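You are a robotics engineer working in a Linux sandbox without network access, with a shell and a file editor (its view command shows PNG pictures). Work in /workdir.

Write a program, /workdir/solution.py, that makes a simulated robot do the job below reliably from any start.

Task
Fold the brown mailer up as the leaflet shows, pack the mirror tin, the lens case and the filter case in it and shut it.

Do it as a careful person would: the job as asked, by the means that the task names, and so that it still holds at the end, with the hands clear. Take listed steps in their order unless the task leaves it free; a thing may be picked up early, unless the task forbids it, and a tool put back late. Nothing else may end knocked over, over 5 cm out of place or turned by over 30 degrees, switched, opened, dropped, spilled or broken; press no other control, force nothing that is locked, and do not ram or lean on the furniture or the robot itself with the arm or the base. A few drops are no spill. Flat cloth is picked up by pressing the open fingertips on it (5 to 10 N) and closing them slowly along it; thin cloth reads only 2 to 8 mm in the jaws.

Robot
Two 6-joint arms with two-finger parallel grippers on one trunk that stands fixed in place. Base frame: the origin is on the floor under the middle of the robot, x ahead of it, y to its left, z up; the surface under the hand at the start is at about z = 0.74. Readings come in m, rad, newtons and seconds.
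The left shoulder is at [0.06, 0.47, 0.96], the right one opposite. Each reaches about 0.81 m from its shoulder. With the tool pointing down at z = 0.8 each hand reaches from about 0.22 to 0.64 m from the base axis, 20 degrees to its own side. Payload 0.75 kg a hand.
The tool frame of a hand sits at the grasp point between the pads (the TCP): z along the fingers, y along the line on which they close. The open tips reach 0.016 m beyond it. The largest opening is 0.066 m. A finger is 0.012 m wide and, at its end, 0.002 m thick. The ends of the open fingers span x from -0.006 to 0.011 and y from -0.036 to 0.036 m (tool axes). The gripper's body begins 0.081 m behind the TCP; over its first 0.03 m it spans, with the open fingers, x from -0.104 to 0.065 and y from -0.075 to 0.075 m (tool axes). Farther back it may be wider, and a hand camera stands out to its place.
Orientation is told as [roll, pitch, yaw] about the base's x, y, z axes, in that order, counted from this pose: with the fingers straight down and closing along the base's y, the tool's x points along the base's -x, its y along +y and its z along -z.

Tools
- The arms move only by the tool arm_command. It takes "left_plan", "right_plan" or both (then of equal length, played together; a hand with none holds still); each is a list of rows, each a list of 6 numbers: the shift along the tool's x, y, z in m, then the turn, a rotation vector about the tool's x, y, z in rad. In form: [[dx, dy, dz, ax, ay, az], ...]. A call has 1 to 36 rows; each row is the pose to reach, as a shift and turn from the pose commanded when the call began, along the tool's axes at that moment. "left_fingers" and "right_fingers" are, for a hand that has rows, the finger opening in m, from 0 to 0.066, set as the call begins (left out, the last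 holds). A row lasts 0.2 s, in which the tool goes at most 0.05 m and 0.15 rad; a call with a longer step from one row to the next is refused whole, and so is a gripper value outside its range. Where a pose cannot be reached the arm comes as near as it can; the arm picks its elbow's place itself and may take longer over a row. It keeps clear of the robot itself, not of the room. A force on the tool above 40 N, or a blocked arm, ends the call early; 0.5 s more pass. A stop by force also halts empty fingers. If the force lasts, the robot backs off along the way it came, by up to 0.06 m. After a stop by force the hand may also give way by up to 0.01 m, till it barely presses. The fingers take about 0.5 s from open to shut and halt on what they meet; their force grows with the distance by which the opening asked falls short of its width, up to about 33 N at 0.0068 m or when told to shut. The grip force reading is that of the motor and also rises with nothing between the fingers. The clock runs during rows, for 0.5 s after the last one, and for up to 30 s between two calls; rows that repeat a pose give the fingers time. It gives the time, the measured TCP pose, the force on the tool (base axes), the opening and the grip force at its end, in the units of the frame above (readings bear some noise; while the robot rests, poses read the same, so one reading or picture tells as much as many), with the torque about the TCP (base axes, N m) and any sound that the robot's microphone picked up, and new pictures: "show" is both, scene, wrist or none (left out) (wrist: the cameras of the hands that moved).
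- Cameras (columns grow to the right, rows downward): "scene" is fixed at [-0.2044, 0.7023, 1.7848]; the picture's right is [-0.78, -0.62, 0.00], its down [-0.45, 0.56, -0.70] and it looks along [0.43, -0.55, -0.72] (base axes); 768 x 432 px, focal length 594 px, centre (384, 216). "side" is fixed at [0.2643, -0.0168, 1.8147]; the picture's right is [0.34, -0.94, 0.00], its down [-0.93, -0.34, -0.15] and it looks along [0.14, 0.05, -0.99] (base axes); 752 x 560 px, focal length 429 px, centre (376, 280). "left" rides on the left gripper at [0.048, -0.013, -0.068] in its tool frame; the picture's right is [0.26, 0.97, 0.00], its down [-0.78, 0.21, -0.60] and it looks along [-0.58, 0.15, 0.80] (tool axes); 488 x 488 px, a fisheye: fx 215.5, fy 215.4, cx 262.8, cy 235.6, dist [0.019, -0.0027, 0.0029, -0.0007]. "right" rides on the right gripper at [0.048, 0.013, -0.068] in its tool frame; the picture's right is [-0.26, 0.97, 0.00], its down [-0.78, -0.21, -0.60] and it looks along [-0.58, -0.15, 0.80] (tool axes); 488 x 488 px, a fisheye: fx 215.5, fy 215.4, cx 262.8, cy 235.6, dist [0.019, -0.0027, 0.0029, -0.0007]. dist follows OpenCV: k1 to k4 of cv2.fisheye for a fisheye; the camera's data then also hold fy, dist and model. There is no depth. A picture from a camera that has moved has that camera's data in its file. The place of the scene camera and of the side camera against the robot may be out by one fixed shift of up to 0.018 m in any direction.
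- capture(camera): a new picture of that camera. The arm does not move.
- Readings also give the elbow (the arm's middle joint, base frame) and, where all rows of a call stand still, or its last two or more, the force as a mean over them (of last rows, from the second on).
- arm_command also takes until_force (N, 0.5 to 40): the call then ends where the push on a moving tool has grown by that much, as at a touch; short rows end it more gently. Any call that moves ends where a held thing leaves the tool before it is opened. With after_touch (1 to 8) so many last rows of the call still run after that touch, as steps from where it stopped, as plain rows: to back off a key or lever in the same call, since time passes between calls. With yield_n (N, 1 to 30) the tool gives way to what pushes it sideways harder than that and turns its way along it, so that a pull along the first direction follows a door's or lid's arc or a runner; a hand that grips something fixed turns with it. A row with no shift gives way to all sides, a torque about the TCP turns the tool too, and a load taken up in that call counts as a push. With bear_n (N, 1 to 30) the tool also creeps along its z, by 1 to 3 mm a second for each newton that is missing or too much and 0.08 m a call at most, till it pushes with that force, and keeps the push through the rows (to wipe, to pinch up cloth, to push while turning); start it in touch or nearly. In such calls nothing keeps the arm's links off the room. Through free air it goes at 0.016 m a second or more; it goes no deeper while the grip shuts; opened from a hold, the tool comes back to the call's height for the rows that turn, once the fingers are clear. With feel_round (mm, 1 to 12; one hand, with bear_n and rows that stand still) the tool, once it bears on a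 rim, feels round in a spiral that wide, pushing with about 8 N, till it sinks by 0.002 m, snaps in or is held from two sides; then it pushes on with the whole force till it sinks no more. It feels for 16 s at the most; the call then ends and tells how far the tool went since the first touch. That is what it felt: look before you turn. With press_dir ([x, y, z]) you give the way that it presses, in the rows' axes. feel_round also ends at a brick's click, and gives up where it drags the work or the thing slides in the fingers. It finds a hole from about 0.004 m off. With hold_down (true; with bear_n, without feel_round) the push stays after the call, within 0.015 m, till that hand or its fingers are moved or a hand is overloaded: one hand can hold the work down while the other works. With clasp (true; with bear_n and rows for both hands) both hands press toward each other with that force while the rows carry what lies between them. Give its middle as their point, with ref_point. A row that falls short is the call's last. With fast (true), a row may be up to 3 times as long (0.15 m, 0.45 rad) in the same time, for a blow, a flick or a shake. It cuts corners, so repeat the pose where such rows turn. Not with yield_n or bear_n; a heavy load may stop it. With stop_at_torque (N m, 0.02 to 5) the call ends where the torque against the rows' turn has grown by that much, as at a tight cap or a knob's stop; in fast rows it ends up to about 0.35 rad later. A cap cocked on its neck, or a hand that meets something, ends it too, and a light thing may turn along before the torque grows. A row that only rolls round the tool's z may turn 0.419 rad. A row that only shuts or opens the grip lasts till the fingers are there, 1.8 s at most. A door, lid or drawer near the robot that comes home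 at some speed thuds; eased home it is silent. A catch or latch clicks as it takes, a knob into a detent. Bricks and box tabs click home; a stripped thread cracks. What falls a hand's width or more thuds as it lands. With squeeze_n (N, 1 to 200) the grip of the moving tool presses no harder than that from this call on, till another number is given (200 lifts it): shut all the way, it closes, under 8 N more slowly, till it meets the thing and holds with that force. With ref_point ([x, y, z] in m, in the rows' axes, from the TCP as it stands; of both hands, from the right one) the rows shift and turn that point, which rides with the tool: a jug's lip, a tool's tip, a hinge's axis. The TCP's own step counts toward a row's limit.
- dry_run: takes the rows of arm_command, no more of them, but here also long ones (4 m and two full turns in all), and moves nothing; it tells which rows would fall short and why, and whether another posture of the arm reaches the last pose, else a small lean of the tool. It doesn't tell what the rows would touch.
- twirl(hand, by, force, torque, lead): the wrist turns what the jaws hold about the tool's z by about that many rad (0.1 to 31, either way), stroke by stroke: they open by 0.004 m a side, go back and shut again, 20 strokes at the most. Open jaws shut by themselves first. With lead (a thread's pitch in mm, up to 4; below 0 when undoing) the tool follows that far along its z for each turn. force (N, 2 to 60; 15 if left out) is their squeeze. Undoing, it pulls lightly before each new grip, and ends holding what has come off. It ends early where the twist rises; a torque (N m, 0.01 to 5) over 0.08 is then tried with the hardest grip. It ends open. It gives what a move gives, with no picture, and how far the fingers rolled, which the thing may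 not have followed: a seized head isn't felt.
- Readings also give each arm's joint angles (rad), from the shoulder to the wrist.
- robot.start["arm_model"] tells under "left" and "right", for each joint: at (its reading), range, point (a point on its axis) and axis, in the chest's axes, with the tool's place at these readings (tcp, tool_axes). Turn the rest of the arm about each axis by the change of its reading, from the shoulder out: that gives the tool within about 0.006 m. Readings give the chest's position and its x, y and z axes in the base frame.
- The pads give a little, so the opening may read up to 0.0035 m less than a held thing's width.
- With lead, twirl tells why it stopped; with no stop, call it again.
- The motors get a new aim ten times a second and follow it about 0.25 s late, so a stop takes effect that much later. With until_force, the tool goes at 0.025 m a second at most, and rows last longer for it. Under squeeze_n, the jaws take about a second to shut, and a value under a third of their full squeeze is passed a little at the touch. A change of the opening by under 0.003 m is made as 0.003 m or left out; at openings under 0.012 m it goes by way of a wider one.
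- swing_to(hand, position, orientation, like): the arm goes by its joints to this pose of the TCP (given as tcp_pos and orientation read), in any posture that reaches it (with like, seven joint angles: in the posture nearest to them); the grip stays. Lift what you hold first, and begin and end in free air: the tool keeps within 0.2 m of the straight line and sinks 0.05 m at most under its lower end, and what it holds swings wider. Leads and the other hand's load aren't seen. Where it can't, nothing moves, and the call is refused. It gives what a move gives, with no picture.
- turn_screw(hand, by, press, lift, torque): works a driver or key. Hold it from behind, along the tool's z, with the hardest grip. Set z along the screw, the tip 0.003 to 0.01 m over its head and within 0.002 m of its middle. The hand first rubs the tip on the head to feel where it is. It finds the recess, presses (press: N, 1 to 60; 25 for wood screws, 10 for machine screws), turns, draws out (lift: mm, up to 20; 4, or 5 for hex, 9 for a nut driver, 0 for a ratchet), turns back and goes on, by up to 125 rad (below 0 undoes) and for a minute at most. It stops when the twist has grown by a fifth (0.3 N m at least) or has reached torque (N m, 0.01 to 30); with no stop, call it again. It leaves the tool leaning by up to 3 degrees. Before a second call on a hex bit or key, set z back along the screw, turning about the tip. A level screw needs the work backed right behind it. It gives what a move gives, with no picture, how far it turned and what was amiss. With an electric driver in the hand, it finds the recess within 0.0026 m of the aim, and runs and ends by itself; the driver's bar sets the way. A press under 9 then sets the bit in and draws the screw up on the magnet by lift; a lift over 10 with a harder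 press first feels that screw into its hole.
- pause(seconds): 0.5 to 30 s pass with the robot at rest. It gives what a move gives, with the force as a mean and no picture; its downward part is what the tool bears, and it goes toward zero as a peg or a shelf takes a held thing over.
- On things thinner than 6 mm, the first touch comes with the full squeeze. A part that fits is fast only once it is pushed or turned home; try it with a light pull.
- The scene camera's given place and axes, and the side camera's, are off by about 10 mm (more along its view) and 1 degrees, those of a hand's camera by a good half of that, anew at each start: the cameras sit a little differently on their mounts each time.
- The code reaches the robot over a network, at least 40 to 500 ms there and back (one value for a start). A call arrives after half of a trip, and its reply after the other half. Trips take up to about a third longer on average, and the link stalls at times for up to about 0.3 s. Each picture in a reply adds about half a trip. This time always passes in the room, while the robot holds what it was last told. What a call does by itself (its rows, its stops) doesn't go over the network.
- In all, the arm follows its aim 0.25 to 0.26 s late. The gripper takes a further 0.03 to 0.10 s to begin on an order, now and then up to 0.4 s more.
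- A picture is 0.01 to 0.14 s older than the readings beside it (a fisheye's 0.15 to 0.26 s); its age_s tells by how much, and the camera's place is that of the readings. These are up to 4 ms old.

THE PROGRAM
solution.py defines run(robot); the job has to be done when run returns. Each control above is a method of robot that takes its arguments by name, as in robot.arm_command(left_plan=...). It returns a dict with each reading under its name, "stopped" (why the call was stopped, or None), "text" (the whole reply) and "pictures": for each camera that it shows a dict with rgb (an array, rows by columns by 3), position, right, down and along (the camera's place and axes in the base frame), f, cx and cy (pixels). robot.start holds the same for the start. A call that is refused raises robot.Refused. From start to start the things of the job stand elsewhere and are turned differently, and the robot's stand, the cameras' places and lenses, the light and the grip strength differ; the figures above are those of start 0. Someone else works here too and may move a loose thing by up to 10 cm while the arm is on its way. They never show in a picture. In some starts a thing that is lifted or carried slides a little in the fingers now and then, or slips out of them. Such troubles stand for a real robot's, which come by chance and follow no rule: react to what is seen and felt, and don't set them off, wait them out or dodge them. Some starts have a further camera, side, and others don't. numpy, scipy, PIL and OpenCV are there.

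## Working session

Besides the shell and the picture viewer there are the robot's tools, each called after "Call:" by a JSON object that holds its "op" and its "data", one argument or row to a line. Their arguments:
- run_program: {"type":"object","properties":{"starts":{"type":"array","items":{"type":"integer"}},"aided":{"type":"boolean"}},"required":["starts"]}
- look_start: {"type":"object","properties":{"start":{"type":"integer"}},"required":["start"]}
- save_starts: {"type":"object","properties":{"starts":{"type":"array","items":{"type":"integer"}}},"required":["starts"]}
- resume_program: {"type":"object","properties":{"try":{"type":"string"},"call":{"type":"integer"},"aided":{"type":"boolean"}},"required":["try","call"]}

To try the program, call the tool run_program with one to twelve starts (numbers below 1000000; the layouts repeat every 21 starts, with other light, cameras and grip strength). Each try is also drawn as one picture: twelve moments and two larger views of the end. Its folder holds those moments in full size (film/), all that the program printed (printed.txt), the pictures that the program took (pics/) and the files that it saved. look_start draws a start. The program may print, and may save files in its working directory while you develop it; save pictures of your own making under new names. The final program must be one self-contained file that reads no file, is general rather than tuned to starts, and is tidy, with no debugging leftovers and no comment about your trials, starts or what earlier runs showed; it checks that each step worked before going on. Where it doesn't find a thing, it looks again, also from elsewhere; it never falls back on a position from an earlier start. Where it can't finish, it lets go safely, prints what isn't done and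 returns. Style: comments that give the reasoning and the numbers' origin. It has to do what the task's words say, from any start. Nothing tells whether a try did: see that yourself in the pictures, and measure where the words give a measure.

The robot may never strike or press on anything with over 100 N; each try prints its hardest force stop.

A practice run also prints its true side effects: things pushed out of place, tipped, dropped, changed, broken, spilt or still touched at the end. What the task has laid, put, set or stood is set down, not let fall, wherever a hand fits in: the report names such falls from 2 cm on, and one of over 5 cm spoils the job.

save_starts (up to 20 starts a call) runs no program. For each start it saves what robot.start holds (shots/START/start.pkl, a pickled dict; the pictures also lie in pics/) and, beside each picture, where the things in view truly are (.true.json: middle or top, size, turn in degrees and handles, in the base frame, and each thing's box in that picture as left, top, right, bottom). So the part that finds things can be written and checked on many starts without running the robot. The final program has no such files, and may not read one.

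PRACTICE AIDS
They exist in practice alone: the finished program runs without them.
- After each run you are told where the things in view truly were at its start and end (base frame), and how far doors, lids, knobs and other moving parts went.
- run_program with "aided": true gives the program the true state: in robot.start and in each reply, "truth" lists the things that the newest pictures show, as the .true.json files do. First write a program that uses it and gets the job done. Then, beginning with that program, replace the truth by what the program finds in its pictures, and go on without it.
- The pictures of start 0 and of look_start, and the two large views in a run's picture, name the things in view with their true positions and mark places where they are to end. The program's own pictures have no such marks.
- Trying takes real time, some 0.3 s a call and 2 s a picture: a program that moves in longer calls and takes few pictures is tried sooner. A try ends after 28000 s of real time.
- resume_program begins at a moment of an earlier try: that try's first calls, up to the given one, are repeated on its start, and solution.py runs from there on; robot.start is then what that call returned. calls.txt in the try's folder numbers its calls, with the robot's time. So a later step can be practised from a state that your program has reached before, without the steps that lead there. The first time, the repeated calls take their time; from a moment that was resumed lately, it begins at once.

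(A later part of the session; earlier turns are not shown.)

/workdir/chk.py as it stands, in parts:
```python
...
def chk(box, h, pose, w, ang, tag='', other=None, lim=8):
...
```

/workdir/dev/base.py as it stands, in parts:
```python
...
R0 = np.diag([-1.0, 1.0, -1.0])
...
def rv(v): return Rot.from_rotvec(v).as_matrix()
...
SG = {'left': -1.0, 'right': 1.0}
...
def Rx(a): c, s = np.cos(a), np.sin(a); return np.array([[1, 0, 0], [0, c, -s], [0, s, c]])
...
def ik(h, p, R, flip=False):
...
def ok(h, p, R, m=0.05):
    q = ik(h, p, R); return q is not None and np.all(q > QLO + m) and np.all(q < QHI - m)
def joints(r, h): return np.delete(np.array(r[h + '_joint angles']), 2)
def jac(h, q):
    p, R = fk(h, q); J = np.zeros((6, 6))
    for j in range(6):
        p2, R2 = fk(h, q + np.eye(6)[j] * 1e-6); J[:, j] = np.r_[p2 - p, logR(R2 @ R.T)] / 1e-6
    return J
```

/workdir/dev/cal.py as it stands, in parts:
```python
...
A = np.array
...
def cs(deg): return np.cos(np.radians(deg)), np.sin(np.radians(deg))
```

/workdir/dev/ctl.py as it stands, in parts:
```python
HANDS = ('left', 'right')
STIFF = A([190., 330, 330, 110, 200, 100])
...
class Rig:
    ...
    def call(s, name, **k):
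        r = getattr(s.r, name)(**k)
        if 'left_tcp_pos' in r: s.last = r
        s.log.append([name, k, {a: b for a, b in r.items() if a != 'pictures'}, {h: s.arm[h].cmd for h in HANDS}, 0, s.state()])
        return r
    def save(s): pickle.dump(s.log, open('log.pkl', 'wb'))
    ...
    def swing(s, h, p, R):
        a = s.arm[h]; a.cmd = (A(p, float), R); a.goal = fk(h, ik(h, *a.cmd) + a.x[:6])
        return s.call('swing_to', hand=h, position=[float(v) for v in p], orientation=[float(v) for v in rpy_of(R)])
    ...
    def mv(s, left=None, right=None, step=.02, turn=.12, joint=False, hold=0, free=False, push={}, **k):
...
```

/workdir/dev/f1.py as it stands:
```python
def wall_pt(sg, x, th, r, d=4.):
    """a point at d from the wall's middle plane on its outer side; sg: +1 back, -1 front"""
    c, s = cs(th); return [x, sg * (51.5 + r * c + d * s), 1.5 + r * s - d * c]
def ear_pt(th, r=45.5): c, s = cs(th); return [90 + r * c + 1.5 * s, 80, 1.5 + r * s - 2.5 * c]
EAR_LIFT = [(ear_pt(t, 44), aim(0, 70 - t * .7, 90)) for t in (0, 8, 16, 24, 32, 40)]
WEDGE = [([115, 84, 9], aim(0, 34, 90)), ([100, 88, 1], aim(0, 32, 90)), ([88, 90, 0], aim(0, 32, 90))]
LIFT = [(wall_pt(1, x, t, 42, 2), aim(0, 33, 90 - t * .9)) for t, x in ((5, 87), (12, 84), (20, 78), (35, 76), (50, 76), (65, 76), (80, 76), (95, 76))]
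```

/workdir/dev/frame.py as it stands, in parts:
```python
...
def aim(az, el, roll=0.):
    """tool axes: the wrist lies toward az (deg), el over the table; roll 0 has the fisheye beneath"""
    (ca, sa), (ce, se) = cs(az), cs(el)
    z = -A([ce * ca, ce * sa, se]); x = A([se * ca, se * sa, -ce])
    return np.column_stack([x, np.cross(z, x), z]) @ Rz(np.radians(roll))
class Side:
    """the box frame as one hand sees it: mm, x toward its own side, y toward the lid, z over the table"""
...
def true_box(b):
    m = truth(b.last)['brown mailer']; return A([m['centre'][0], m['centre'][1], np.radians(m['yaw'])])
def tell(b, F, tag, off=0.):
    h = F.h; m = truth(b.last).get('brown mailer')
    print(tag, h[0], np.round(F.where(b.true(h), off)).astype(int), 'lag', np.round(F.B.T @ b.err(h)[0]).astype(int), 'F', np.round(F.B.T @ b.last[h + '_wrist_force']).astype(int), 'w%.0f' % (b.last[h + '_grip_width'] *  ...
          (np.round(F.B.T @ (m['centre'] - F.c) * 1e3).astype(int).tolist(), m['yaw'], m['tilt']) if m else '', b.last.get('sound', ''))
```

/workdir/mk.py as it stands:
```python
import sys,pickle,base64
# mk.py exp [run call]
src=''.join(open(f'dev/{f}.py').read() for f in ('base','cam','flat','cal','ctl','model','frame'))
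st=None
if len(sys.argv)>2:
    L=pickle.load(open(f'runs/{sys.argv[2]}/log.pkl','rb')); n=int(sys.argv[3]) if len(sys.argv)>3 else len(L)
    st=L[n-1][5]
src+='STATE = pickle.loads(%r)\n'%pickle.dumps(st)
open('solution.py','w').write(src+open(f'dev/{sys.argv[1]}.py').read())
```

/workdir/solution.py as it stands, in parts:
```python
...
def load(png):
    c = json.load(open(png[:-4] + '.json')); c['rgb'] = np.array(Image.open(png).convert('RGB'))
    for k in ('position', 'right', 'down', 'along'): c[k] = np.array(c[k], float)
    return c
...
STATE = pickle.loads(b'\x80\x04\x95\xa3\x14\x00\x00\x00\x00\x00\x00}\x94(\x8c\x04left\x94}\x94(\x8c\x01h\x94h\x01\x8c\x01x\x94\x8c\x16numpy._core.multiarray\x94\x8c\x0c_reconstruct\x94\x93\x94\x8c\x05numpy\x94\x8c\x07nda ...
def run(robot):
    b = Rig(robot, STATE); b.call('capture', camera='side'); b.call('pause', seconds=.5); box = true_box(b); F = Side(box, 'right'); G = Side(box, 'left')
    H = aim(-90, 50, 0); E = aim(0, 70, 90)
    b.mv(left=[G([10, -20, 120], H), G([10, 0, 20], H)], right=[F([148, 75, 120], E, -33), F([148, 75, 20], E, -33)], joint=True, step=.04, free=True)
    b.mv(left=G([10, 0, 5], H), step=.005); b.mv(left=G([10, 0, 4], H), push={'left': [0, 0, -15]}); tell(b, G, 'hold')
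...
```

Call:
{"op": "resume_program", "data": {
  "try": "008_start9",
  "call": 14,
  "aided": true
}}

```text
start 9: the program ran to its end; ended at 100 s after 58 calls; force stops 0; side effects: optics mailer is still touched; optics mailer right back ear is still touched; picture: runs/012_start9/film.png
truly, at the start (base frame, m): brown mailer middle [0.367, 0.065, 0.741], turned -97.0 degrees; mirror tin middle [0.365, 0.356, 0.748], turned 42.0 degrees; brown mailer inside top [0.371, 0.064, 0.743], turned -97.0 degrees; lens case middle [0.554, 0.258, 0.748], turned -77.0 degrees; filter case middle [0.257, -0.204, 0.748], turned 59.0 degrees; brown mailer right wall top middle [0.349, -0.089, 0.741], turned to -0.0 degrees (shut 90.0, open 0.0); brown mailer right outer wall middle [0.352, -0.057, 0.741], turned to -0.0 degrees (shut 90.0, open 0.0); brown mailer right inner wall middle [0.345, -0.12, 0.741], turned to -0.0 degrees (shut 90.0, open 0.0); brown mailer right front ear middle [0.275, -0.037, 0.741], turned to -0.0 degrees (shut 90.0, open 0.0); brown mailer right back ear middle [0.432, -0.056, 0.741], turned to 0.0 degrees (shut 90.0, open 0.0); brown mailer right lid wing middle [0.513, -0.056, 0.741], turned to 0.0 degrees (shut 90.0, open 0.0); brown mailer front wall middle [0.287, 0.074, 0.741], turned to 0.0 degrees (shut 90.0, open 0.0); brown mailer back wall middle [0.447, 0.055, 0.741], turned to -0.0 degrees (shut 90.0, open 0.0); brown mailer left inner wall middle [0.389, 0.25, 0.741], turned to -0.0 degrees (shut 90.0, open 0.0); brown mailer left wall top middle [0.385, 0.219, 0.741], turned to -0.0 degrees (shut 90.0, open 0.0); brown mailer lid middle [0.525, 0.046, 0.741], turned to -0.0 degrees (shut 90.0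, open 0.0)
truly, at the end (base frame, m): brown mailer middle [0.368, 0.066, 0.741], turned -96.0 degrees; mirror tin middle [0.365, 0.356, 0.748], turned 42.0 degrees; brown mailer inside top [0.372, 0.066, 0.743], turned -96.0 degrees; lens case middle [0.554, 0.258, 0.748], turned -77.0 degrees; filter case middle [0.257, -0.204, 0.748], turned 59.0 degrees; brown mailer right back ear middle [0.434, -0.053, 0.748], turned to 16.8 degrees (shut 90.0, open 0.0); brown mailer front wall middle [0.288, 0.075, 0.742], turned to 0.2 degrees (shut 90.0, open 0.0); brown mailer right lid wing middle [0.515, -0.054, 0.742], turned to 0.0 degrees (shut 90.0, open 0.0); brown mailer back wall middle [0.448, 0.058, 0.741], turned to 0.0 degrees (shut 90.0, open 0.0); brown mailer right outer wall middle [0.354, -0.055, 0.742], turned to 0.0 degrees (shut 90.0, open 0.0); brown mailer right wall top middle [0.351, -0.088, 0.742], turned to -0.0 degrees (shut 90.0, open 0.0); brown mailer left outer wall middle [0.381, 0.188, 0.742], turned to 0.1 degrees (shut 90.0, open 0.0); brown mailer right inner wall middle [0.347, -0.119, 0.742], turned to -0.0 degrees (shut 90.0, open 0.0); brown mailer left front ear middle [0.301, 0.187, 0.742], turned to 0.0 degrees (shut 90.0, open 0.0); brown mailer lid middle [0.526, 0.049, 0.742], turned to -0.0 degrees (shut 90.0, open 0.0); brown mailer left back ear middle [0.458, 0.169, 0.742], turned to 0.0 degrees (shut 90.0, open 0.0)
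truly, parts that move: brown mailer right wall top turns from 90 (shut) to 0 (open) degrees: -0 at the start, -0 to -0 on the way, -0 at the end; brown mailer right outer wall turns from 90 (shut) to 0 (open) degrees: -0 at the start, -0 to -0 on the way, 0 at the end; brown mailer right inner wall turns from 90 (shut) to 0 (open) degrees: -0 at the start, -0 to -0 on the way, -0 at the end; brown mailer right front ear turns from 90 (shut) to 0 (open) degrees: -0 at the start, -0 to -0 on the way, 0 at the end; brown mailer right back ear turns from 90 (shut) to 0 (open) degrees: 0 at the start, 0 to 18.3 on the way, 16.8 at the end; brown mailer right lid wing turns from 90 (shut) to 0 (open) degrees: 0 at the start, 0 to 0 on the way, 0 at the end; brown mailer front wall turns from 90 (shut) to 0 (open) degrees: 0 at the start, 0 to 0.2 on the way, 0.2 at the end; brown mailer back wall turns from 90 (shut) to 0 (open) degrees: -0 at the start, -0 to -0 on the way, 0 at the end
hold l [9 0 5] lag [-1  0  1] F [-5  3 19] w66  ([-1, 1, 1], -97.0, 0) 
AT 5
el 70 f 5 [139.2  78.4  -1.7] [ 9.  1. 15.] [ 0. -1.  1.]
    [138.   77.1  -0.1] 1.3 0.0 tip-edge -2.7
    [137.6  74.4   2.2] 3.1 0.0 tip-edge -1.8
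    [132.5  72.    8.2] 1.3 0.0 tip-edge 5.7
    [131.8  73.2  11.2] 1.3 0.0 tip-edge 8.7
el 85 f 5 [138.4  77.   -1.9] [2. 3. 4.] [0. 0. 1.]
    [138.7  76.8   0. ] 3.6 0.0 tip-edge -4.4
    [138.4  76.    1.4] 5.2 0.0 tip-edge -4.3
    [138.2  74.3   4. ] 7.3 0.0 tip-edge -3.5
    [137.3  74.9   6.7] 10.3 0.0 tip-edge -3.2
el 92 f 5 [137.5  79.9   2.4] [ 5.  3. 16.] [0. 0. 1.]
    [132.1  72.1   2.9] 0.1 0.0 tip-edge 1.3
    [133.7  72.3   5.1] 0.1 0.0 tip-edge 3.6
    [131.   74.4  11.1] 0.1 0.0 tip-edge 9.5
    [130.9  74.3  13.1] 0.1 0.0 tip-edge 11.5
el 55 f 5 [137.1  79.1  -0.4] [7. 1. 6.] [0. 0. 1.]
    [137.1  75.7   0.2] 0.1 0.0 tip-edge -1.4
    [136.9  72.5   2.6] 2.1 0.0 tip-edge -0.6
    [133.6  71.7   7. ] 1.2 0.0 tip-edge 4.5
    [133.9  72.1  10.4] 1.2 0.0 tip-edge 8.0
el 85 f 9 [137.9  76.6  -1.9] [4. 2. 3.] [0. 0. 1.]
    [137.7  75.4  -0.8] 2.5 0.0 tip-edge -4.4
    [136.7  74.9   1.9] 5.4 0.0 tip-edge -4.0
    [136.   75.3   7.7] 12.9 0.0 tip-edge -4.3
    [134.8  75.8  12.1] 18.3 -0.0 tip-edge -4.1
el 85 f 3 [140.3  76.1  -2.7] [1. 2. 4.] [0. 0. 1.]
    [139.2  76.   -0.3] 4.7 0.0 tip-edge -5.7
    [138.5  74.4   2.2] 7.3 0.0 tip-edge -5.3
    [137.9  75.6   5.7] 11.6 0.0 tip-edge -5.2
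    [136.1  75.    9.9] 17.4 0.0 tip-edge -5.6
el 85 f 5 [139.9  78.5  -2. ] [4. 1. 8.] [0. 0. 1.]
    [137.   77.1   8.7] 16.5 0.0 tip-edge -6.1
```

```bash
cd /workdir
cat > dev/e8.py <<'E'
def wall_pt(sg, x, th, r, d=4.):
    c, s = cs(th); return [x, sg * (51.5 + r * c + d * s), 1.5 + r * s - d * c]
def run(robot):
    b = Rig(robot, STATE); b.call('capture', camera='side'); b.call('pause', seconds=.5); box = true_box(b); F = Side(box, 'right'); G = Side(box, 'left'); F.c[2] -= .0027
    E = aim(0, 83, 90); f = 5
    b.mv(right=F([147, 78, -.5], E, -33), step=.005)
    b.mv(right=F([137, 78, -.5], E, -33), step=.005); b.mv(right=F([136.8, 78, -.5], E, -33), push={'right': F.B @ [-f, 0, 0]}); tell(b, F, 'in', -33)
    b.mv(right=[F([90 + 46.8 * cs(t)[0], 78, 46.8 * cs(t)[1]], E, -33) for t in (10, 20)], push={'right': F.B @ [-f, 0, 0]}, step=.003); tell(b, F, 'up', -33)
    b.mv(right=F([126, 80, 14], E, -33), step=.005); tell(b, F, 'over', -33)
    for p in ([122, 82, 12], [102, 88, 1], [90, 90, 0]):
        b.mv(right=F(p, aim(0, 32, 90), -33), step=.007); tell(b, F, 'wedge', -33)
    print('AT', len(b.log))
    for t, x in ((5, 88), (12, 87), (20, 84), (35, 84), (50, 84), (65, 84), (80, 84), (92, 84), (70, 84), (45, 84)):
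        b.mv(right=F(wall_pt(1, x, t, 39, 2), aim(0, 33, 90 - t * .9), -33), step=.005); tell(b, F, 'lift%d' % t, -33)
        if t in (20, 92): b.call('capture', camera='right'); b.call('capture', camera='scene')
    b.save()
E
python3 mk.py e8 012_start9 5
```

```text
(no output)
```

Call:
{"op": "resume_program", "data": {
  "try": "012_start9",
  "call": 5,
  "aided": true
}}

```text
start 9: the program crashed; ended at 34 s after 20 calls; force stops 0; side effects: none; picture: runs/013_start9/film.png
truly, at the start (base frame, m): brown mailer middle [0.367, 0.065, 0.741], turned -97.0 degrees; mirror tin middle [0.365, 0.356, 0.748], turned 42.0 degrees; brown mailer inside top [0.371, 0.064, 0.743], turned -97.0 degrees; lens case middle [0.554, 0.258, 0.748], turned -77.0 degrees; filter case middle [0.257, -0.204, 0.748], turned 59.0 degrees; brown mailer right wall top middle [0.349, -0.089, 0.741], turned to -0.0 degrees (shut 90.0, open 0.0); brown mailer right outer wall middle [0.352, -0.057, 0.741], turned to -0.0 degrees (shut 90.0, open 0.0); brown mailer right inner wall middle [0.345, -0.12, 0.741], turned to -0.0 degrees (shut 90.0, open 0.0); brown mailer right front ear middle [0.275, -0.037, 0.741], turned to -0.0 degrees (shut 90.0, open 0.0); brown mailer right back ear middle [0.432, -0.056, 0.741], turned to 0.0 degrees (shut 90.0, open 0.0); brown mailer right lid wing middle [0.513, -0.056, 0.741], turned to 0.0 degrees (shut 90.0, open 0.0); brown mailer front wall middle [0.287, 0.074, 0.741], turned to 0.0 degrees (shut 90.0, open 0.0); brown mailer back wall middle [0.447, 0.055, 0.741], turned to -0.0 degrees (shut 90.0, open 0.0); brown mailer left inner wall middle [0.389, 0.25, 0.741], turned to -0.0 degrees (shut 90.0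, open 0.0); brown mailer left wall top middle [0.385, 0.219, 0.741], turned to -0.0 degrees (shut 90.0, open 0.0); brown mailer lid middle [0.525, 0.046, 0.741], turned to -0.0 degrees (shut 90.0, open 0.0)
truly, at the end (base frame, m): brown mailer middle [0.367, 0.065, 0.741], turned -97.0 degrees; mirror tin middle [0.365, 0.356, 0.748], turned 42.0 degrees; brown mailer inside top [0.371, 0.064, 0.743], turned -97.0 degrees; lens case middle [0.554, 0.258, 0.748], turned -77.0 degrees; filter case middle [0.257, -0.204, 0.748], turned 59.0 degrees; brown mailer right inner wall middle [0.345, -0.12, 0.741], turned to -0.0 degrees (shut 90.0, open 0.0); brown mailer right wall top middle [0.349, -0.089, 0.741], turned to -0.0 degrees (shut 90.0, open 0.0); brown mailer right outer wall middle [0.352, -0.057, 0.741], turned to -0.0 degrees (shut 90.0, open 0.0); brown mailer right back ear middle [0.432, -0.056, 0.741], turned to 0.0 degrees (shut 90.0, open 0.0); brown mailer right front ear middle [0.275, -0.037, 0.741], turned to -0.0 degrees (shut 90.0, open 0.0); brown mailer right lid wing middle [0.513, -0.056, 0.741], turned to 0.0 degrees (shut 90.0, open 0.0); brown mailer back wall middle [0.447, 0.055, 0.741], turned to -0.0 degrees (shut 90.0, open 0.0); brown mailer front wall middle [0.287, 0.074, 0.741], turned to 0.0 degrees (shut 90.0, open 0.0); brown mailer lid middle [0.525, 0.046, 0.741], turned to -0.0 degrees (shut 90.0, open 0.0); brown mailer left inner wall middle [0.389, 0.25, 0.741], turned to -0.0 degrees (shut 90.0, open 0.0); brown mailer left wall top middle [0.385, 0.219, 0.741], turned to -0.0 degrees (shut 90.0, open 0.0)
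truly, parts that move: brown mailer right wall top turns from 90 (shut) to 0 (open) degrees: -0 at the start, -0 to -0 on the way, -0 at the end; brown mailer right outer wall turns from 90 (shut) to 0 (open) degrees: -0 at the start, -0 to -0 on the way, -0 at the end; brown mailer right inner wall turns from 90 (shut) to 0 (open) degrees: -0 at the start, -0 to -0 on the way, -0 at the end; brown mailer right front ear turns from 90 (shut) to 0 (open) degrees: -0 at the start, -0 to -0 on the way, -0 at the end; brown mailer right back ear turns from 90 (shut) to 0 (open) degrees: 0 at the start, 0 to 0 on the way, 0 at the end; brown mailer right lid wing turns from 90 (shut) to 0 (open) degrees: 0 at the start, 0 to 0 on the way, 0 at the end; brown mailer front wall turns from 90 (shut) to 0 (open) degrees: 0 at the start, 0 to 0 on the way, 0 at the end; brown mailer back wall turns from 90 (shut) to 0 (open) degrees: -0 at the start, -0 to -0 on the way, -0 at the end
in r [172  73  48] lag [ 78 -42  38] F [-2  3 -2] w66  ([0, 0, 4], -97.0, 0) 
up r [194  51  78] lag [105 -63  52] F [-3  3 -4] w66  ([0, 0, 4], -97.0, 0) 
over r [176  63  68] lag [ 92 -55  43] F [ 3 -3  2] w66  ([0, 0, 4], -97.0, 0) 
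wedge r [174  69  61] lag [ 77 -28  40] F [ 4 -5  2] w66  ([0, 0, 4], -97.0, 0) 
wedge r [166  47  47] lag [ 90 -56  37] F [-2  4  0] w66  ([0, 0, 4], -97.0, 0) 
wedge r [166  32  43] lag [101 -73  35] F [ 0  0 -1] w66  ([0, 0, 4], -97.0, 0) 
AT 10
lift5 r [176  22  53] lag [116 -80  40] F [-5  4 -4] w66  ([0, 0, 4], -97.0, 0) 
lift12 r [179  21  58] lag [123 -76  37] F [-4  5 -2] w66  ([0, 0, 4], -97.0, 0) 
lift20 r [185  19  61] lag [134 -72  33] F [-4  5 -3] w66  ([0, 0, 4], -97.0, 0) 
lift35 r [192  17  66] lag [145 -59  25] F [-4  3 -4] w66  ([0, 0, 4], -97.0, 0) 
lift50 r [203  15  69] lag [155 -44  17] F [-4  5 -3] w66  ([0, 0, 4], -97.0, 0) 
lift65 r [211  19  74] lag [162 -22  14] F [ 0  1 -1] w66  ([0, 0, 4], -97.0, 0) 
lift80 r [221  21  78] lag [167  -1  14] F [ 0 -2  2] w66  ([0, 0, 4], -97.0, 0) 
Traceback (most recent call last):
  File "solution.py", line 429, in run
    b.mv(right=F(wall_pt(1, x, t, 39, 2), aim(0, 33, 90 - t * .9), -33), step=.005); tell(b, F, 'lift%d' % t, -33)
    ~~~~^^^^^^^^^^^^^^^^^^^^^^^^^^^^^^^^^^^^^^^^^^^^^^^^^^^^^^^^^^^^^^^^^^^^^^^^^^^
  File "solution.py", line 325, in mv
    if odd or r['stopped']: s.save(); raise RuntimeError('%d %s %s' % (len(s.log), odd, r['stopped']))
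                                      ^^^^^^^^^^^^^^^^^^^^^^^^^^^^^^^^^^^^^^^^^^^^^^^^^^^^^^^^^^^^^^^^
RuntimeError: 20 ['right hand out of reach, approached as far as the arm can: row 1 (row 1: joint 6 at its end (1 is at the shoulder); short by 0.004 m and 0.052 rad)'] None
```

```bash
cd /workdir; head -8 runs/012_start9/calls.txt | cut -c1-150; wc -l runs/012_start9/calls.txt; head -22 runs/012_start9/calls.txt | tail -8 | cut -c1-150; head -8 runs/013_start9/calls.txt | cut -c1-150; ls runs/012_start9
```

```text
1 1.5 s swing_to
2 3.3 s swing_to
3 6.1 s arm_command
4 8.6 s arm_command
5 11.7 s arm_command
6 14.0 s arm_command
7 15.7 s arm_command
8 18.6 s arm_command
72 runs/012_start9/calls.txt
15 34.1 s capture
16 35.2 s pause
17 38.7 s arm_command
18 39.9 s arm_command
19 40.7 s arm_command
20 41.6 s arm_command
21 43.2 s arm_command
22 44.2 s arm_command
1 1.5 s swing_to
2 3.3 s swing_to
3 6.1 s arm_command
4 8.6 s arm_command
5 11.7 s arm_command
6 11.9 s capture
7 13.0 s pause
8 15.1 s arm_command
calls.txt
film
film.png
log.pkl
pics
printed.txt
solution.py
```

```bash
cd /workdir; cat > mk.py <<'E'
import sys,pickle
# mk.py exp[,exp] [run call]   (call = number in calls.txt)
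src=''.join(open(f'dev/{f}.py').read() for f in ('base','cam','flat','cal','ctl','model','frame'))
st=None; n=0
if len(sys.argv)>2:
    L=pickle.load(open(f'runs/{sys.argv[2]}/log.pkl','rb')); n=int(sys.argv[3])
    off=len(open(f'runs/{sys.argv[2]}/calls.txt').readlines())-len(L); assert n>off
    st=L[n-off-1][5]
src+='STATE = pickle.loads(%r)\nN0 = %d\n'%(pickle.dumps(st),n)
open('solution.py','w').write(src+''.join(open(f'dev/{f}.py').read() for f in sys.argv[1].split(',')))
E
sed -i "s/print('AT', len(b.log))/print('AT', N0 + len(b.log))/" dev/e8.py; python3 mk.py e8 012_start9 19
```

```text
(no output)
```

Call:
{"op": "resume_program", "data": {
  "try": "012_start9",
  "call": 19,
  "aided": true
}}

```text
start 9: the program crashed; ended at 53 s after 9 calls; force stops 1, the hardest at 40 N; side effects: optics mailer is still touched; optics mailer right back ear is still touched; picture: runs/014_start9/film.png
truly, at the start (base frame, m): brown mailer middle [0.367, 0.065, 0.741], turned -97.0 degrees; mirror tin middle [0.365, 0.356, 0.748], turned 42.0 degrees; brown mailer inside top [0.371, 0.064, 0.743], turned -97.0 degrees; lens case middle [0.554, 0.258, 0.748], turned -77.0 degrees; filter case middle [0.257, -0.204, 0.748], turned 59.0 degrees; brown mailer right wall top middle [0.349, -0.089, 0.741], turned to -0.0 degrees (shut 90.0, open 0.0); brown mailer right outer wall middle [0.352, -0.057, 0.741], turned to -0.0 degrees (shut 90.0, open 0.0); brown mailer right inner wall middle [0.345, -0.12, 0.741], turned to -0.0 degrees (shut 90.0, open 0.0); brown mailer right front ear middle [0.275, -0.037, 0.741], turned to -0.0 degrees (shut 90.0, open 0.0); brown mailer right back ear middle [0.432, -0.056, 0.741], turned to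 0.0 degrees (shut 90.0, open 0.0); brown mailer right lid wing middle [0.513, -0.056, 0.741], turned to 0.0 degrees (shut 90.0, open 0.0); brown mailer front wall middle [0.287, 0.074, 0.741], turned to 0.0 degrees (shut 90.0, open 0.0); brown mailer back wall middle [0.447, 0.055, 0.741], turned to -0.0 degrees (shut 90.0, open 0.0); brown mailer left inner wall middle [0.389, 0.25, 0.741], turned to -0.0 degrees (shut 90.0, open 0.0); brown mailer left wall top middle [0.385, 0.219, 0.741], turned to -0.0 degrees (shut 90.0, open 0.0); brown mailer lid middle [0.525, 0.046, 0.741], turned to -0.0 degrees (shut 90.0, open 0.0)
truly, at the end (base frame, m): brown mailer middle [0.376, 0.074, 0.741], turned -89.0 degrees; mirror tin middle [0.365, 0.356, 0.748], turned 42.0 degrees; brown mailer inside top [0.38, 0.074, 0.743], turned -89.0 degrees; lens case middle [0.554, 0.258, 0.748], turned -77.0 degrees; filter case middle [0.257, -0.204, 0.748], turned 59.0 degrees; brown mailer right back ear middle [0.457, -0.036, 0.742], turned to 1.7 degrees (shut 90.0, open 0.0); brown mailer front wall middle [0.295, 0.073, 0.742], turned to 0.3 degrees (shut 90.0, open 0.0); brown mailer right lid wing middle [0.538, -0.025, 0.742], turned to 0.2 degrees (shut 90.0, open 0.0); brown mailer back wall middle [0.456, 0.076, 0.742], turned to 0.0 degrees (shut 90.0, open 0.0); brown mailer right outer wall middle [0.378, -0.048, 0.742], turned to 0.3 degrees (shut 90.0, open 0.0); brown mailer right wall top middle [0.379, -0.081, 0.742], turned to -0.0 degrees (shut 90.0, open 0.0); brown mailer right inner wall middle [0.38, -0.112, 0.742], turned to -0.0 degrees (shut 90.0, open 0.0); brown mailer left outer wall middle [0.373, 0.197, 0.742], turned to 0.6 degrees (shut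 90.0, open 0.0); brown mailer left front ear middle [0.294, 0.185, 0.742], turned to 0.0 degrees (shut 90.0, open 0.0); brown mailer left back ear middle [0.452, 0.188, 0.742], turned to 0.1 degrees (shut 90.0, open 0.0); brown mailer right front ear middle [0.299, -0.04, 0.742], turned to 0.1 degrees (shut 90.0, open 0.0)
truly, parts that move: brown mailer right wall top turns from 90 (shut) to 0 (open) degrees: -0 at the start, -0 to -0 on the way, -0 at the end; brown mailer right outer wall turns from 90 (shut) to 0 (open) degrees: -0 at the start, -0 to 0.3 on the way, 0.3 at the end; brown mailer right inner wall turns from 90 (shut) to 0 (open) degrees: -0 at the start, -0 to -0 on the way, -0 at the end; brown mailer right front ear turns from 90 (shut) to 0 (open) degrees: -0 at the start, -0 to 0.1 on the way, 0.1 at the end; brown mailer right back ear turns from 90 (shut) to 0 (open) degrees: 0 at the start, 0 to 14.4 on the way, 1.7 at the end; brown mailer right lid wing turns from 90 (shut) to 0 (open) degrees: 0 at the start, 0 to 0.2 on the way, 0.2 at the end; brown mailer front wall turns from 90 (shut) to 0 (open) degrees: 0 at the start, 0 to 0.3 on the way, 0.3 at the end; brown mailer back wall turns from 90 (shut) to 0 (open) degrees: -0 at the start, -0 to -0 on the way, 0 at the end
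in r [140  80   1] lag [3 2 1] F [ 9  0 11] w66  ([0, -1, 4], -97.0, 0) 
up r [136  78  13] lag [ 2  0 -4] F [ 6  0 -3] w66 rbe=14 ([-1, -1, 4], -97.0, 0) 
over r [135  82   8] lag [ 8  2 -7] F [15 -6  2] w66 rbe=8 ([-2, 0, 4], -96.0, 0) 
wedge r [131  88   6] lag [ 8  6 -6] F [8 0 2] w66 rbe=5 ([-3, 2, 4], -95.0, 0) 
Traceback (most recent call last):
  File "solution.py", line 427, in run
    b.mv(right=F(p, aim(0, 32, 90), -33), step=.007); tell(b, F, 'wedge', -33)
    ~~~~^^^^^^^^^^^^^^^^^^^^^^^^^^^^^^^^^^^^^^^^^^^^
  File "solution.py", line 325, in mv
    if odd or r['stopped']: s.save(); raise RuntimeError('%d %s %s' % (len(s.log), odd, r['stopped']))
                                      ^^^^^^^^^^^^^^^^^^^^^^^^^^^^^^^^^^^^^^^^^^^^^^^^^^^^^^^^^^^^^^^^
RuntimeError: 9 [] stopped in row 4 (left hand): the force on the tool passed its limit at 40 N (the readings are from after the stop); the commanded pose is now the measured one
```

```bash
cd /workdir; cat > dev/e8.py <<'E'
def wall_pt(sg, x, th, r, d=4.):
    c, s = cs(th); return [x, sg * (51.5 + r * c + d * s), 1.5 + r * s - d * c]
def run(robot):
    b = Rig(robot, STATE); b.call('capture', camera='side'); b.call('pause', seconds=.5); box = true_box(b); F = Side(box, 'right'); G = Side(box, 'left'); F.c[2] -= .0027
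    E = aim(0, 84, 90); f = 5
    b.mv(right=[F([147, 78, 0], E, -33), F([137, 78, 0], E, -33)], step=.004); b.mv(right=F([136.8, 78, 0], E, -33), push={'right': F.B @ [-f, 0, 0]}); tell(b, F, 'in', -33)
    for T in ((10, 20, 30), (40, 50, 60)):
        c, s = cs(T[1]); b.mv(right=[F([90 + 46.8 * cs(t)[0] + 1.5 * cs(t)[1], 78, 46.8 * cs(t)[1]], E, -33) for t in T], push={'right': F.B @ [-f * c, 0, -f * s]}, step=.005); tell(b, F, 'up', -33)
    b.mv(right=[F([104, 78, 39], E, -33), F([93, 78, 38], E, -33)], step=.005); tell(b, F, 'over', -33)
    b.mv(right=[F([115, 80, 32], E, -33), F([135, 84, 20], aim(0, 60, 90), -33), F([125, 88, 12], aim(0, 32, 90), -33)]); tell(b, F, 'back', -33)
    for p in ([102, 90, 2.5], [93, 90, 2]):
        b.mv(right=F(p, aim(0, 32, 90), -33), step=.007); tell(b, F, 'wedge', -33)
    print('AT', N0 + len(b.log))
    for t, x in ((7, 90), (14, 87), (22, 84), (35, 84), (50, 84), (65, 84), (80, 84), (92, 84), (70, 84), (45, 84)):
        b.mv(right=F(wall_pt(1, x, t, 39, 0), aim(0, 33, 90 - t * .9), -33), step=.005); tell(b, F, 'lift%d' % t, -33)
        if t in (22, 92): b.call('capture', camera='right'); b.call('capture', camera='scene')
    b.save()
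E
python3 mk.py e8 012_start9 19
```

```text
(no output)
```

Call:
{"op": "resume_program", "data": {
  "try": "012_start9",
  "call": 19,
  "aided": true
}}

```text
start 9: the program ran to its end; ended at 69 s after 24 calls; force stops 0; side effects: optics mailer is still touched; optics mailer right back ear is still touched; picture: runs/015_start9/film.png
truly, at the start (base frame, m): brown mailer middle [0.367, 0.065, 0.741], turned -97.0 degrees; mirror tin middle [0.365, 0.356, 0.748], turned 42.0 degrees; brown mailer inside top [0.371, 0.064, 0.743], turned -97.0 degrees; lens case middle [0.554, 0.258, 0.748], turned -77.0 degrees; filter case middle [0.257, -0.204, 0.748], turned 59.0 degrees; brown mailer right wall top middle [0.349, -0.089, 0.741], turned to -0.0 degrees (shut 90.0, open 0.0); brown mailer right outer wall middle [0.352, -0.057, 0.741], turned to -0.0 degrees (shut 90.0, open 0.0); brown mailer right inner wall middle [0.345, -0.12, 0.741], turned to -0.0 degrees (shut 90.0, open 0.0); brown mailer right front ear middle [0.275, -0.037, 0.741], turned to -0.0 degrees (shut 90.0, open 0.0); brown mailer right back ear middle [0.432, -0.056, 0.741], turned to 0.0 degrees (shut 90.0, open 0.0); brown mailer right lid wing middle [0.513, -0.056, 0.741], turned to 0.0 degrees (shut 90.0, open 0.0); brown mailer front wall middle [0.287, 0.074, 0.741], turned to 0.0 degrees (shut 90.0, open 0.0); brown mailer back wall middle [0.447, 0.055, 0.741], turned to -0.0 degrees (shut 90.0, open 0.0); brown mailer left inner wall middle [0.389, 0.25, 0.741], turned to -0.0 degrees (shut 90.0, open 0.0); brown mailer left wall top middle [0.385, 0.219, 0.741], turned to -0.0 degrees (shut 90.0, open 0.0); brown mailer lid middle [0.525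, 0.046, 0.741], turned to -0.0 degrees (shut 90.0, open 0.0)
truly, at the end (base frame, m): brown mailer middle [0.371, 0.066, 0.741], turned -94.0 degrees; mirror tin middle [0.365, 0.356, 0.748], turned 42.0 degrees; brown mailer inside top [0.375, 0.066, 0.743], turned -94.0 degrees; lens case middle [0.554, 0.258, 0.748], turned -77.0 degrees; filter case middle [0.257, -0.204, 0.748], turned 59.0 degrees; brown mailer right back ear middle [0.444, -0.021, 0.762], turned to 111.1 degrees (shut 90.0, open 0.0); brown mailer front wall middle [0.291, 0.072, 0.742], turned to 0.3 degrees (shut 90.0, open 0.0); brown mailer back wall middle [0.451, 0.06, 0.741], turned to -0.0 degrees (shut 90.0, open 0.0); brown mailer right outer wall middle [0.362, -0.056, 0.742], turned to 0.0 degrees (shut 90.0, open 0.0); brown mailer left outer wall middle [0.38, 0.188, 0.742], turned to 0.1 degrees (shut 90.0, open 0.0); brown mailer right wall top middle [0.36, -0.088, 0.742], turned to -0.0 degrees (shut 90.0, open 0.0); brown mailer left front ear middle [0.3, 0.184, 0.742], turned to 0.0 degrees (shut 90.0, open 0.0); brown mailer left back ear middle [0.458, 0.172, 0.742], turned to 0.1 degrees (shut 90.0, open 0.0); brown mailer right front ear middle [0.284, -0.04, 0.742], turned to 0.0 degrees (shut 90.0, open 0.0); brown mailer right inner wall middle [0.357, -0.12, 0.742], turned to -0.0 degrees (shut 90.0, open 0.0); brown mailer left wall top middle [0.382, 0.221, 0.742], turned to -0.0 degrees (shut 90.0, open 0.0)
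truly, parts that move: brown mailer right wall top turns from 90 (shut) to 0 (open) degrees: -0 at the start, -0 to -0 on the way, -0 at the end; brown mailer right outer wall turns from 90 (shut) to 0 (open) degrees: -0 at the start, -0 to -0 on the way, 0 at the end; brown mailer right inner wall turns from 90 (shut) to 0 (open) degrees: -0 at the start, -0 to -0 on the way, -0 at the end; brown mailer right front ear turns from 90 (shut) to 0 (open) degrees: -0 at the start, -0 to -0 on the way, 0 at the end; brown mailer right back ear turns from 90 (shut) to 0 (open) degrees: 0 at the start, 0 to 111.1 on the way, 111.1 at the end; brown mailer right lid wing turns from 90 (shut) to 0 (open) degrees: 0 at the start, 0 to 0.1 on the way, 0.1 at the end; brown mailer front wall turns from 90 (shut) to 0 (open) degrees: 0 at the start, 0 to 0.3 on the way, 0.3 at the end; brown mailer back wall turns from 90 (shut) to 0 (open) degrees: -0 at the start, -0 to 3.8 on the way, -0 at the end
in r [139  81   1] lag [2 3 1] F [-1  4  4] w66  ([0, -1, 4], -97.0, 0) 
up r [135  76  17] lag [ 3 -2 -7] F [ 5 -2 -2] w66 rbe=21 ([-1, 0, 4], -97.0, 0) 
up r [119  78  40] lag [ 4  1 -1] F [14 -7  8] w66 rbe=52 ([-1, 0, 4], -96.0, 0) 
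over r [89 77 49] lag [-4  0 11] F [ 8 -7 11] w66 rbe=92 ([-1, 0, 4], -96.0, 0) 
back r [126  90  12] lag [1 2 0] F [-1  1  2] w66 rbe=33 ([-2, 1, 4], -96.0, 0) 
wedge r [102  91   3] lag [0 1 0] F [ 4 -3  2] w66 rbe=33 ([-2, 1, 4], -96.0, 0) 
wedge r [94 95  3] lag [1 5 1] F [ 8 -5  6] w66 rbe=33 ([-2, 1, 4], -96.0, 0) 
AT 29
lift7 r [92 93  4] lag [ 1  3 -2] F [-3  4 -4] w66 rbe=41 ([-2, 1, 4], -96.0, 0) 
lift14 r [91 93  4] lag [ 4  4 -7] F [-1  5 -5] w66 rbe=54 ([-2, 1, 4], -96.0, 0) 
lift22 r [91 93  7] lag [ 6  6 -9] F [-1  6 -7] w66 bw=4 rbe=67 ([-2, 1, 4], -96.0, 0) 
lift35 r [85 87 23] lag [ 1  3 -1] F [-2  4 -3] w66 rbe=102 ([-2, 1, 4], -96.0, 0) 
lift50 r [84 80 30] lag [ 0  3 -1] F [-4  4 -4] w66 rbe=101 ([-2, 1, 4], -96.0, 0) 
lift65 r [84 71 35] lag [ 0  3 -2] F [-2  4 -4] w66 rbe=101 ([-2, 1, 4], -96.0, 0) 
lift80 r [83 60 40] lag [-1  2  0] F [-4  4 -2] w66 rbe=102 ([-2, 1, 4], -96.0, 0) 
lift92 r [83 52 40] lag [-1  1 -1] F [-3  3 -4] w66 rbe=93 ([-2, 1, 4], -96.0, 0) 
lift70 r [76 52 41] lag [ -7 -12   2] F [  5 -12   7] w64 rbe=98 ([-2, 1, 4], -95.0, 0) 
lift45 r [64 55 40] lag [-18 -24  11] F [  2 -17  12] w63 rbe=111 ([-2, 3, 4], -94.0, 0)
```

```bash
cd /workdir; cat > jl.py <<'E'
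import sys
exec(open('dev/base.py').read())
run,h=sys.argv[1],sys.argv[2]
L=pickle.load(open(f'runs/{run}/log.pkl','rb')); off=len(open(f'runs/{run}/calls.txt').readlines())-len(L)
for i,l in enumerate(L):
    r=l[2]
    if h+'_plan' not in l[1] or not int(sys.argv[3])<=i+off+1<=int(sys.argv[4]): continue
    q=joints(r,h); u=ik(h,*l[3][h]); J=jac(h,q); S=l[5][h]; g=ik(h,*S['goal'])-S['x'][:6]
    print(i+off+1,'u-q',np.round(np.degrees(u-q),1),'q-g',np.round(np.degrees(q-g),1),'side',np.round(S['side']).astype(int),'T',np.round(-J.T@np.r_[r[h+'_wrist_force'],r[h+'_torque']],1))
E
python3 jl.py 015_start9 right 22 37
```

```text
22 u-q [ 0.5 -0.1 -0.8 -0.1 -0.3 -0. ] q-g [-0.4  0.1 -0.4 -0.2  0.8  0.5] side [ 1  1 -1 -1  1  1] T [ 0.8  1.1 -2.4  0.4 -2.6 -0. ]
23 u-q [ 0.9 -2.1 -0.2  0.4 -0.5 -0.1] q-g [-0.4  0.  -0.2  0.1  0.2 -0.1] side [ 1  0  1  1 -1 -1] T [1.6 2.5 1.8 0.6 0.3 0. ]
24 u-q [ 0.5 -3.4 -1.1  0.1 -0.3  0.2] q-g [ 0.   0.7 -0.2 -0.1  0.7  0.2] side [ 1 -1 -1 -1  1  1] T [ 0.9 -2.1 -2.2  0.2 -1.  -0.1]
25 u-q [ 0.6  0.2 -1.1 -0.  -0.3 -0.2] q-g [-0.2  0.1  0.  -0.1  0.7  0.6] side [ 1  1 -1 -1  1  1] T [ 1.   1.8 -2.3  0.4 -3.1 -0.1]
26 u-q [-0.1  0.8 -0.5 -0.5 -0.  -0.1] q-g [ 0.2 -0.8 -0.6  0.2  0.5  0.6] side [ 1  1 -1 -1  1  1] T [-0.6  4.9  0.6 -0.2 -2.1 -0.1]
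27 u-q [-0.1 -0.1  0.3  1.1  0.5 -0.9] q-g [-0.2  0.1 -0.5 -1.  -0.   0.8] side [-1  1  1  1  1 -1] T [ 0.1  1.3  1.1 -0.3 -0.1  0. ]
28 u-q [ 0.2 -0.1 -0.8  0.3 -0.1 -0.1] q-g [-0.1  0.1 -0.3 -0.4  0.1  0.5] side [ 1  1 -1  0 -1  1] T [-0.5  0.2 -1.1  0.3 -0.6  0. ]
29 u-q [ 0.5 -0.1 -0.6  0.1 -0.1 -0.2] q-g [-0.5  0.1 -0.5 -0.4  0.1  0.7] side [ 1  1 -1 -1 -1  1] T [ 0.6  1.8 -1.3  0.3 -0.8 -0.1]
30 u-q [ 0.4 -3.   0.2  0.6 -0.1 -0.9] q-g [-0.4  0.4 -0.5 -0.9  0.1  0.8] side [ 1 -1  1 -1 -1 -1] T [ 1.2 -1.7  0.2 -0.1  0.9 -0. ]
31 u-q [ 0.6 -3.3  0.2  0.6  0.  -0.5] q-g [-0.5  0.7 -0.3 -0.4 -0.1  0.4] side [ 1 -1  1  1 -1 -1] T [ 2.4 -2.3 -0.2 -0.1  1.4 -0.1]
32 u-q [ 0.8 -3.4  0.   0.5  0.1 -0.4] q-g [-0.8  0.9 -0.2 -0.3 -0.2  0.2] side [ 1 -1  1  1 -1 -1] T [ 2.4 -3.1 -0.6  0.1  1.5  0.1]
35 u-q [ 0.3 -2.8  0.3  0.9  0.2 -1. ] q-g [-0.3  0.2 -0.4 -0.7 -0.2  0.8] side [ 1 -1  1  1 -1 -1] T [ 1.4 -1.1  0.5 -0.1  0.8  0. ]
36 u-q [ 0.3 -2.9  0.4  0.5 -0.1 -0.5] q-g [-0.3  0.4 -0.5 -0.3  0.1  0.4] side [ 1 -1  1  1 -1 -1] T [ 0.9 -1.5  0.6 -0.2  0.8 -0. ]
37 u-q [ 0.2 -2.8  0.4  0.7  0.1 -0.6] q-g [-0.2  0.4 -0.6 -0.5 -0.1  0.5] side [ 1 -1  1  1 -1 -1] T [ 1.2 -1.6  0.2 -0.1  0.9  0.1]
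```

```bash
cd /workdir; sed -i 's/STIFF = .*/STIFF = A([160., 250, 250, 100, 150, 100])/' dev/ctl.py; cat > dev/e8.py <<'E'
def wall_pt(sg, x, th, r, d=4.):
    c, s = cs(th); return [x, sg * (51.5 + r * c + d * s), 1.5 + r * s - d * c]
def run(robot):
    b = Rig(robot, STATE); b.call('capture', camera='side'); b.call('pause', seconds=.5); box = true_box(b); F = Side(box, 'right'); G = Side(box, 'left'); F.c[2] -= .0027
    E = aim(0, 84, 90); f = 4; Y = 172; X = 82.2; r = 48.2
    b.mv(right=F([X + r + 10, Y, 20], E, -33), free=True)
    b.mv(right=[F([X + r + 10, Y, 0], E, -33), F([X + r + 1, Y, 0], E, -33)], step=.004); b.mv(right=F([X + r, Y, 0], E, -33), push={'right': F.B @ [-f, 0, 0]}); tell(b, F, 'in', -33)
    for T in ((10, 20, 30), (40, 50, 60), (70, 80)):
        c, s = cs(T[1]); b.mv(right=[F([X + r * cs(t)[0] + 1.5 * cs(t)[1], Y, r * cs(t)[1] - max(0, t - 50) * .15], E, -33) for t in T], push={'right': F.B @ (A([-f * c, 0, -f * s]) * (T[1] < 60) + 1.5 * A([-s, 0, c]))}, step=.005); tell(b, F, 'up', -33)
    b.call('pause', seconds=2)
    b.mv(right=[F([115, Y, 36], E, -33), F([137, Y, 22], aim(0, 60, 90), -33), F([125, 168, 12], aim(0, 29, 90), -33)]); tell(b, F, 'back', -33)
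    b.mv(right=F([94, 166, 3], aim(0, 29, 90), -33), step=.007); tell(b, F, 'wedge', -33)
    print('AT', N0 + len(b.log))
    for t, x, el in ((7, 92, 28), (14, 86, 24), (22, 78, 18), (35, 72, 10), (50, 72, 8), (65, 72, 8), (80, 72, 8), (97, 72, 8), (70, 72, 8), (42, 72, 8)):
        b.mv(right=F(wall_pt(1, x, t, 115, 0), Rx(np.radians(t * .8)) @ aim(0, el, 90), -33), step=.01); tell(b, F, 'lift%d' % t, -33)
        if t in (22, 97): b.call('capture', camera='right'); b.call('capture', camera='scene')
    b.save()
E
cat > t13.py <<'E'
exec(open('chk.py').read()); exec(open('dev/f1.py').read())
box=A([.367,.065,np.radians(-97)]); F=Side(box,'right'); G=Side(box,'left')
H=G([10,0,0],aim(-90,50,0))
chk(box,'right',F([140,172,0],aim(0,84,90),-33),66,{},'w',(H,66))
chk(box,'right',F([94,166,3],aim(0,29,90),-33),66,{'wingR':36},'w',(H,66))
for t, x, el in ((7, 92, 28), (14, 86, 24), (22, 78, 18), (35, 72, 10), (50, 72, 8), (65, 72, 8), (80, 72, 8), (97, 72, 8)):
    chk(box,'right',F(wall_pt(1, x, t, 115, 0), Rx(np.radians(t * .8)) @ aim(0, el, 90), -33),66,{'wingR':36,'back':t},'l%d'%t,(H,66))
E
python3 t13.py
```

```text
w [0.7 1.3 0.4 0.1 1.4 0.8] f+/table 7, f+/lid 4@-0, f-/table -0, hands 136
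w [ 0.5  1.   1.3  1.5  0.8 -0.5] f-/table 1, hands 152
l7 [ 0.5  0.9  1.4  1.6  0.7 -0.7] f-/wingR 4@-0, hands 145
l14 [ 0.5  0.9  1.4  1.8  0.8 -0.9] f-/lid 4@0, f-/wingR 1@-0, hands 138
l22 [ 0.5  0.9  1.5  2.   0.8 -1.2] f-/lid -1@2, f-/wingR -1@6, hands 130
l35 [ 0.6  0.9  1.6  2.1  1.  -1.5] f-/lid -1@0, f-/wingR -1@12, hands 117
l50 [ 0.6  0.8  1.7  2.2  1.  -1.8] f-/lid -1@4, f-/wingR -1@12, hands 89
l65 [ 0.7  0.7  1.8  2.3  1.1 -2.1] f-/lid -1@8, f-/wingR -1@12, hands 64
l80 [ 0.7  0.7  1.9  2.5  1.1 -2.4] f-/lid -1@8, f-/wingR -1@14, hands 52
l97 [ 0.8  0.7  2.   2.6  1.2 -2.7] f-/lid -1@0, f-/wingR -1@12, hands 19
```

```bash
cd /workdir; cat > dev/e10.py <<'E'
def run(robot):
    b = Rig(robot); rng = np.random.default_rng(int(robot.start['left_tcp_pos'][0] * 1e4))
    for h in HANDS: b.swing(h, A([.3, -.3 * SG[h], 1.0]), R0)
    for i in range(45):
        W = {}
        for h in HANDS:
            while True:
                P = Side([.33, 0, -np.pi / 2], h)([rng.uniform(110, 300), rng.uniform(-60, 140), rng.uniform(150, 200)], aim(rng.uniform(-40, 40), rng.uniform(15, 90), rng.uniform(-100, 100)))
                q = ik(h, *P)
                if q is not None and ok(h, *P, .2) and q[4] > .35 and abs(q[3]) < 2.2: break
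            W[h] = P
        try:
            b.mv(**W, joint=True, step=.045, turn=.14); b.log[-1].append('far')
            W = {h: (W[h][0] + rng.normal(0, .012, 3), rv(rng.normal(0, .06, 3)) @ W[h][1]) for h in W}
            b.mv(**W, step=.006); b.log[-1].append('near')
        except Exception as e:
            print(str(e)[:100])
            for h in HANDS: b.swing(h, A([.3, -.3 * SG[h], 1.0]), R0)
    b.save()
E
python3 mk.py e10
```

```text
(no output)
```

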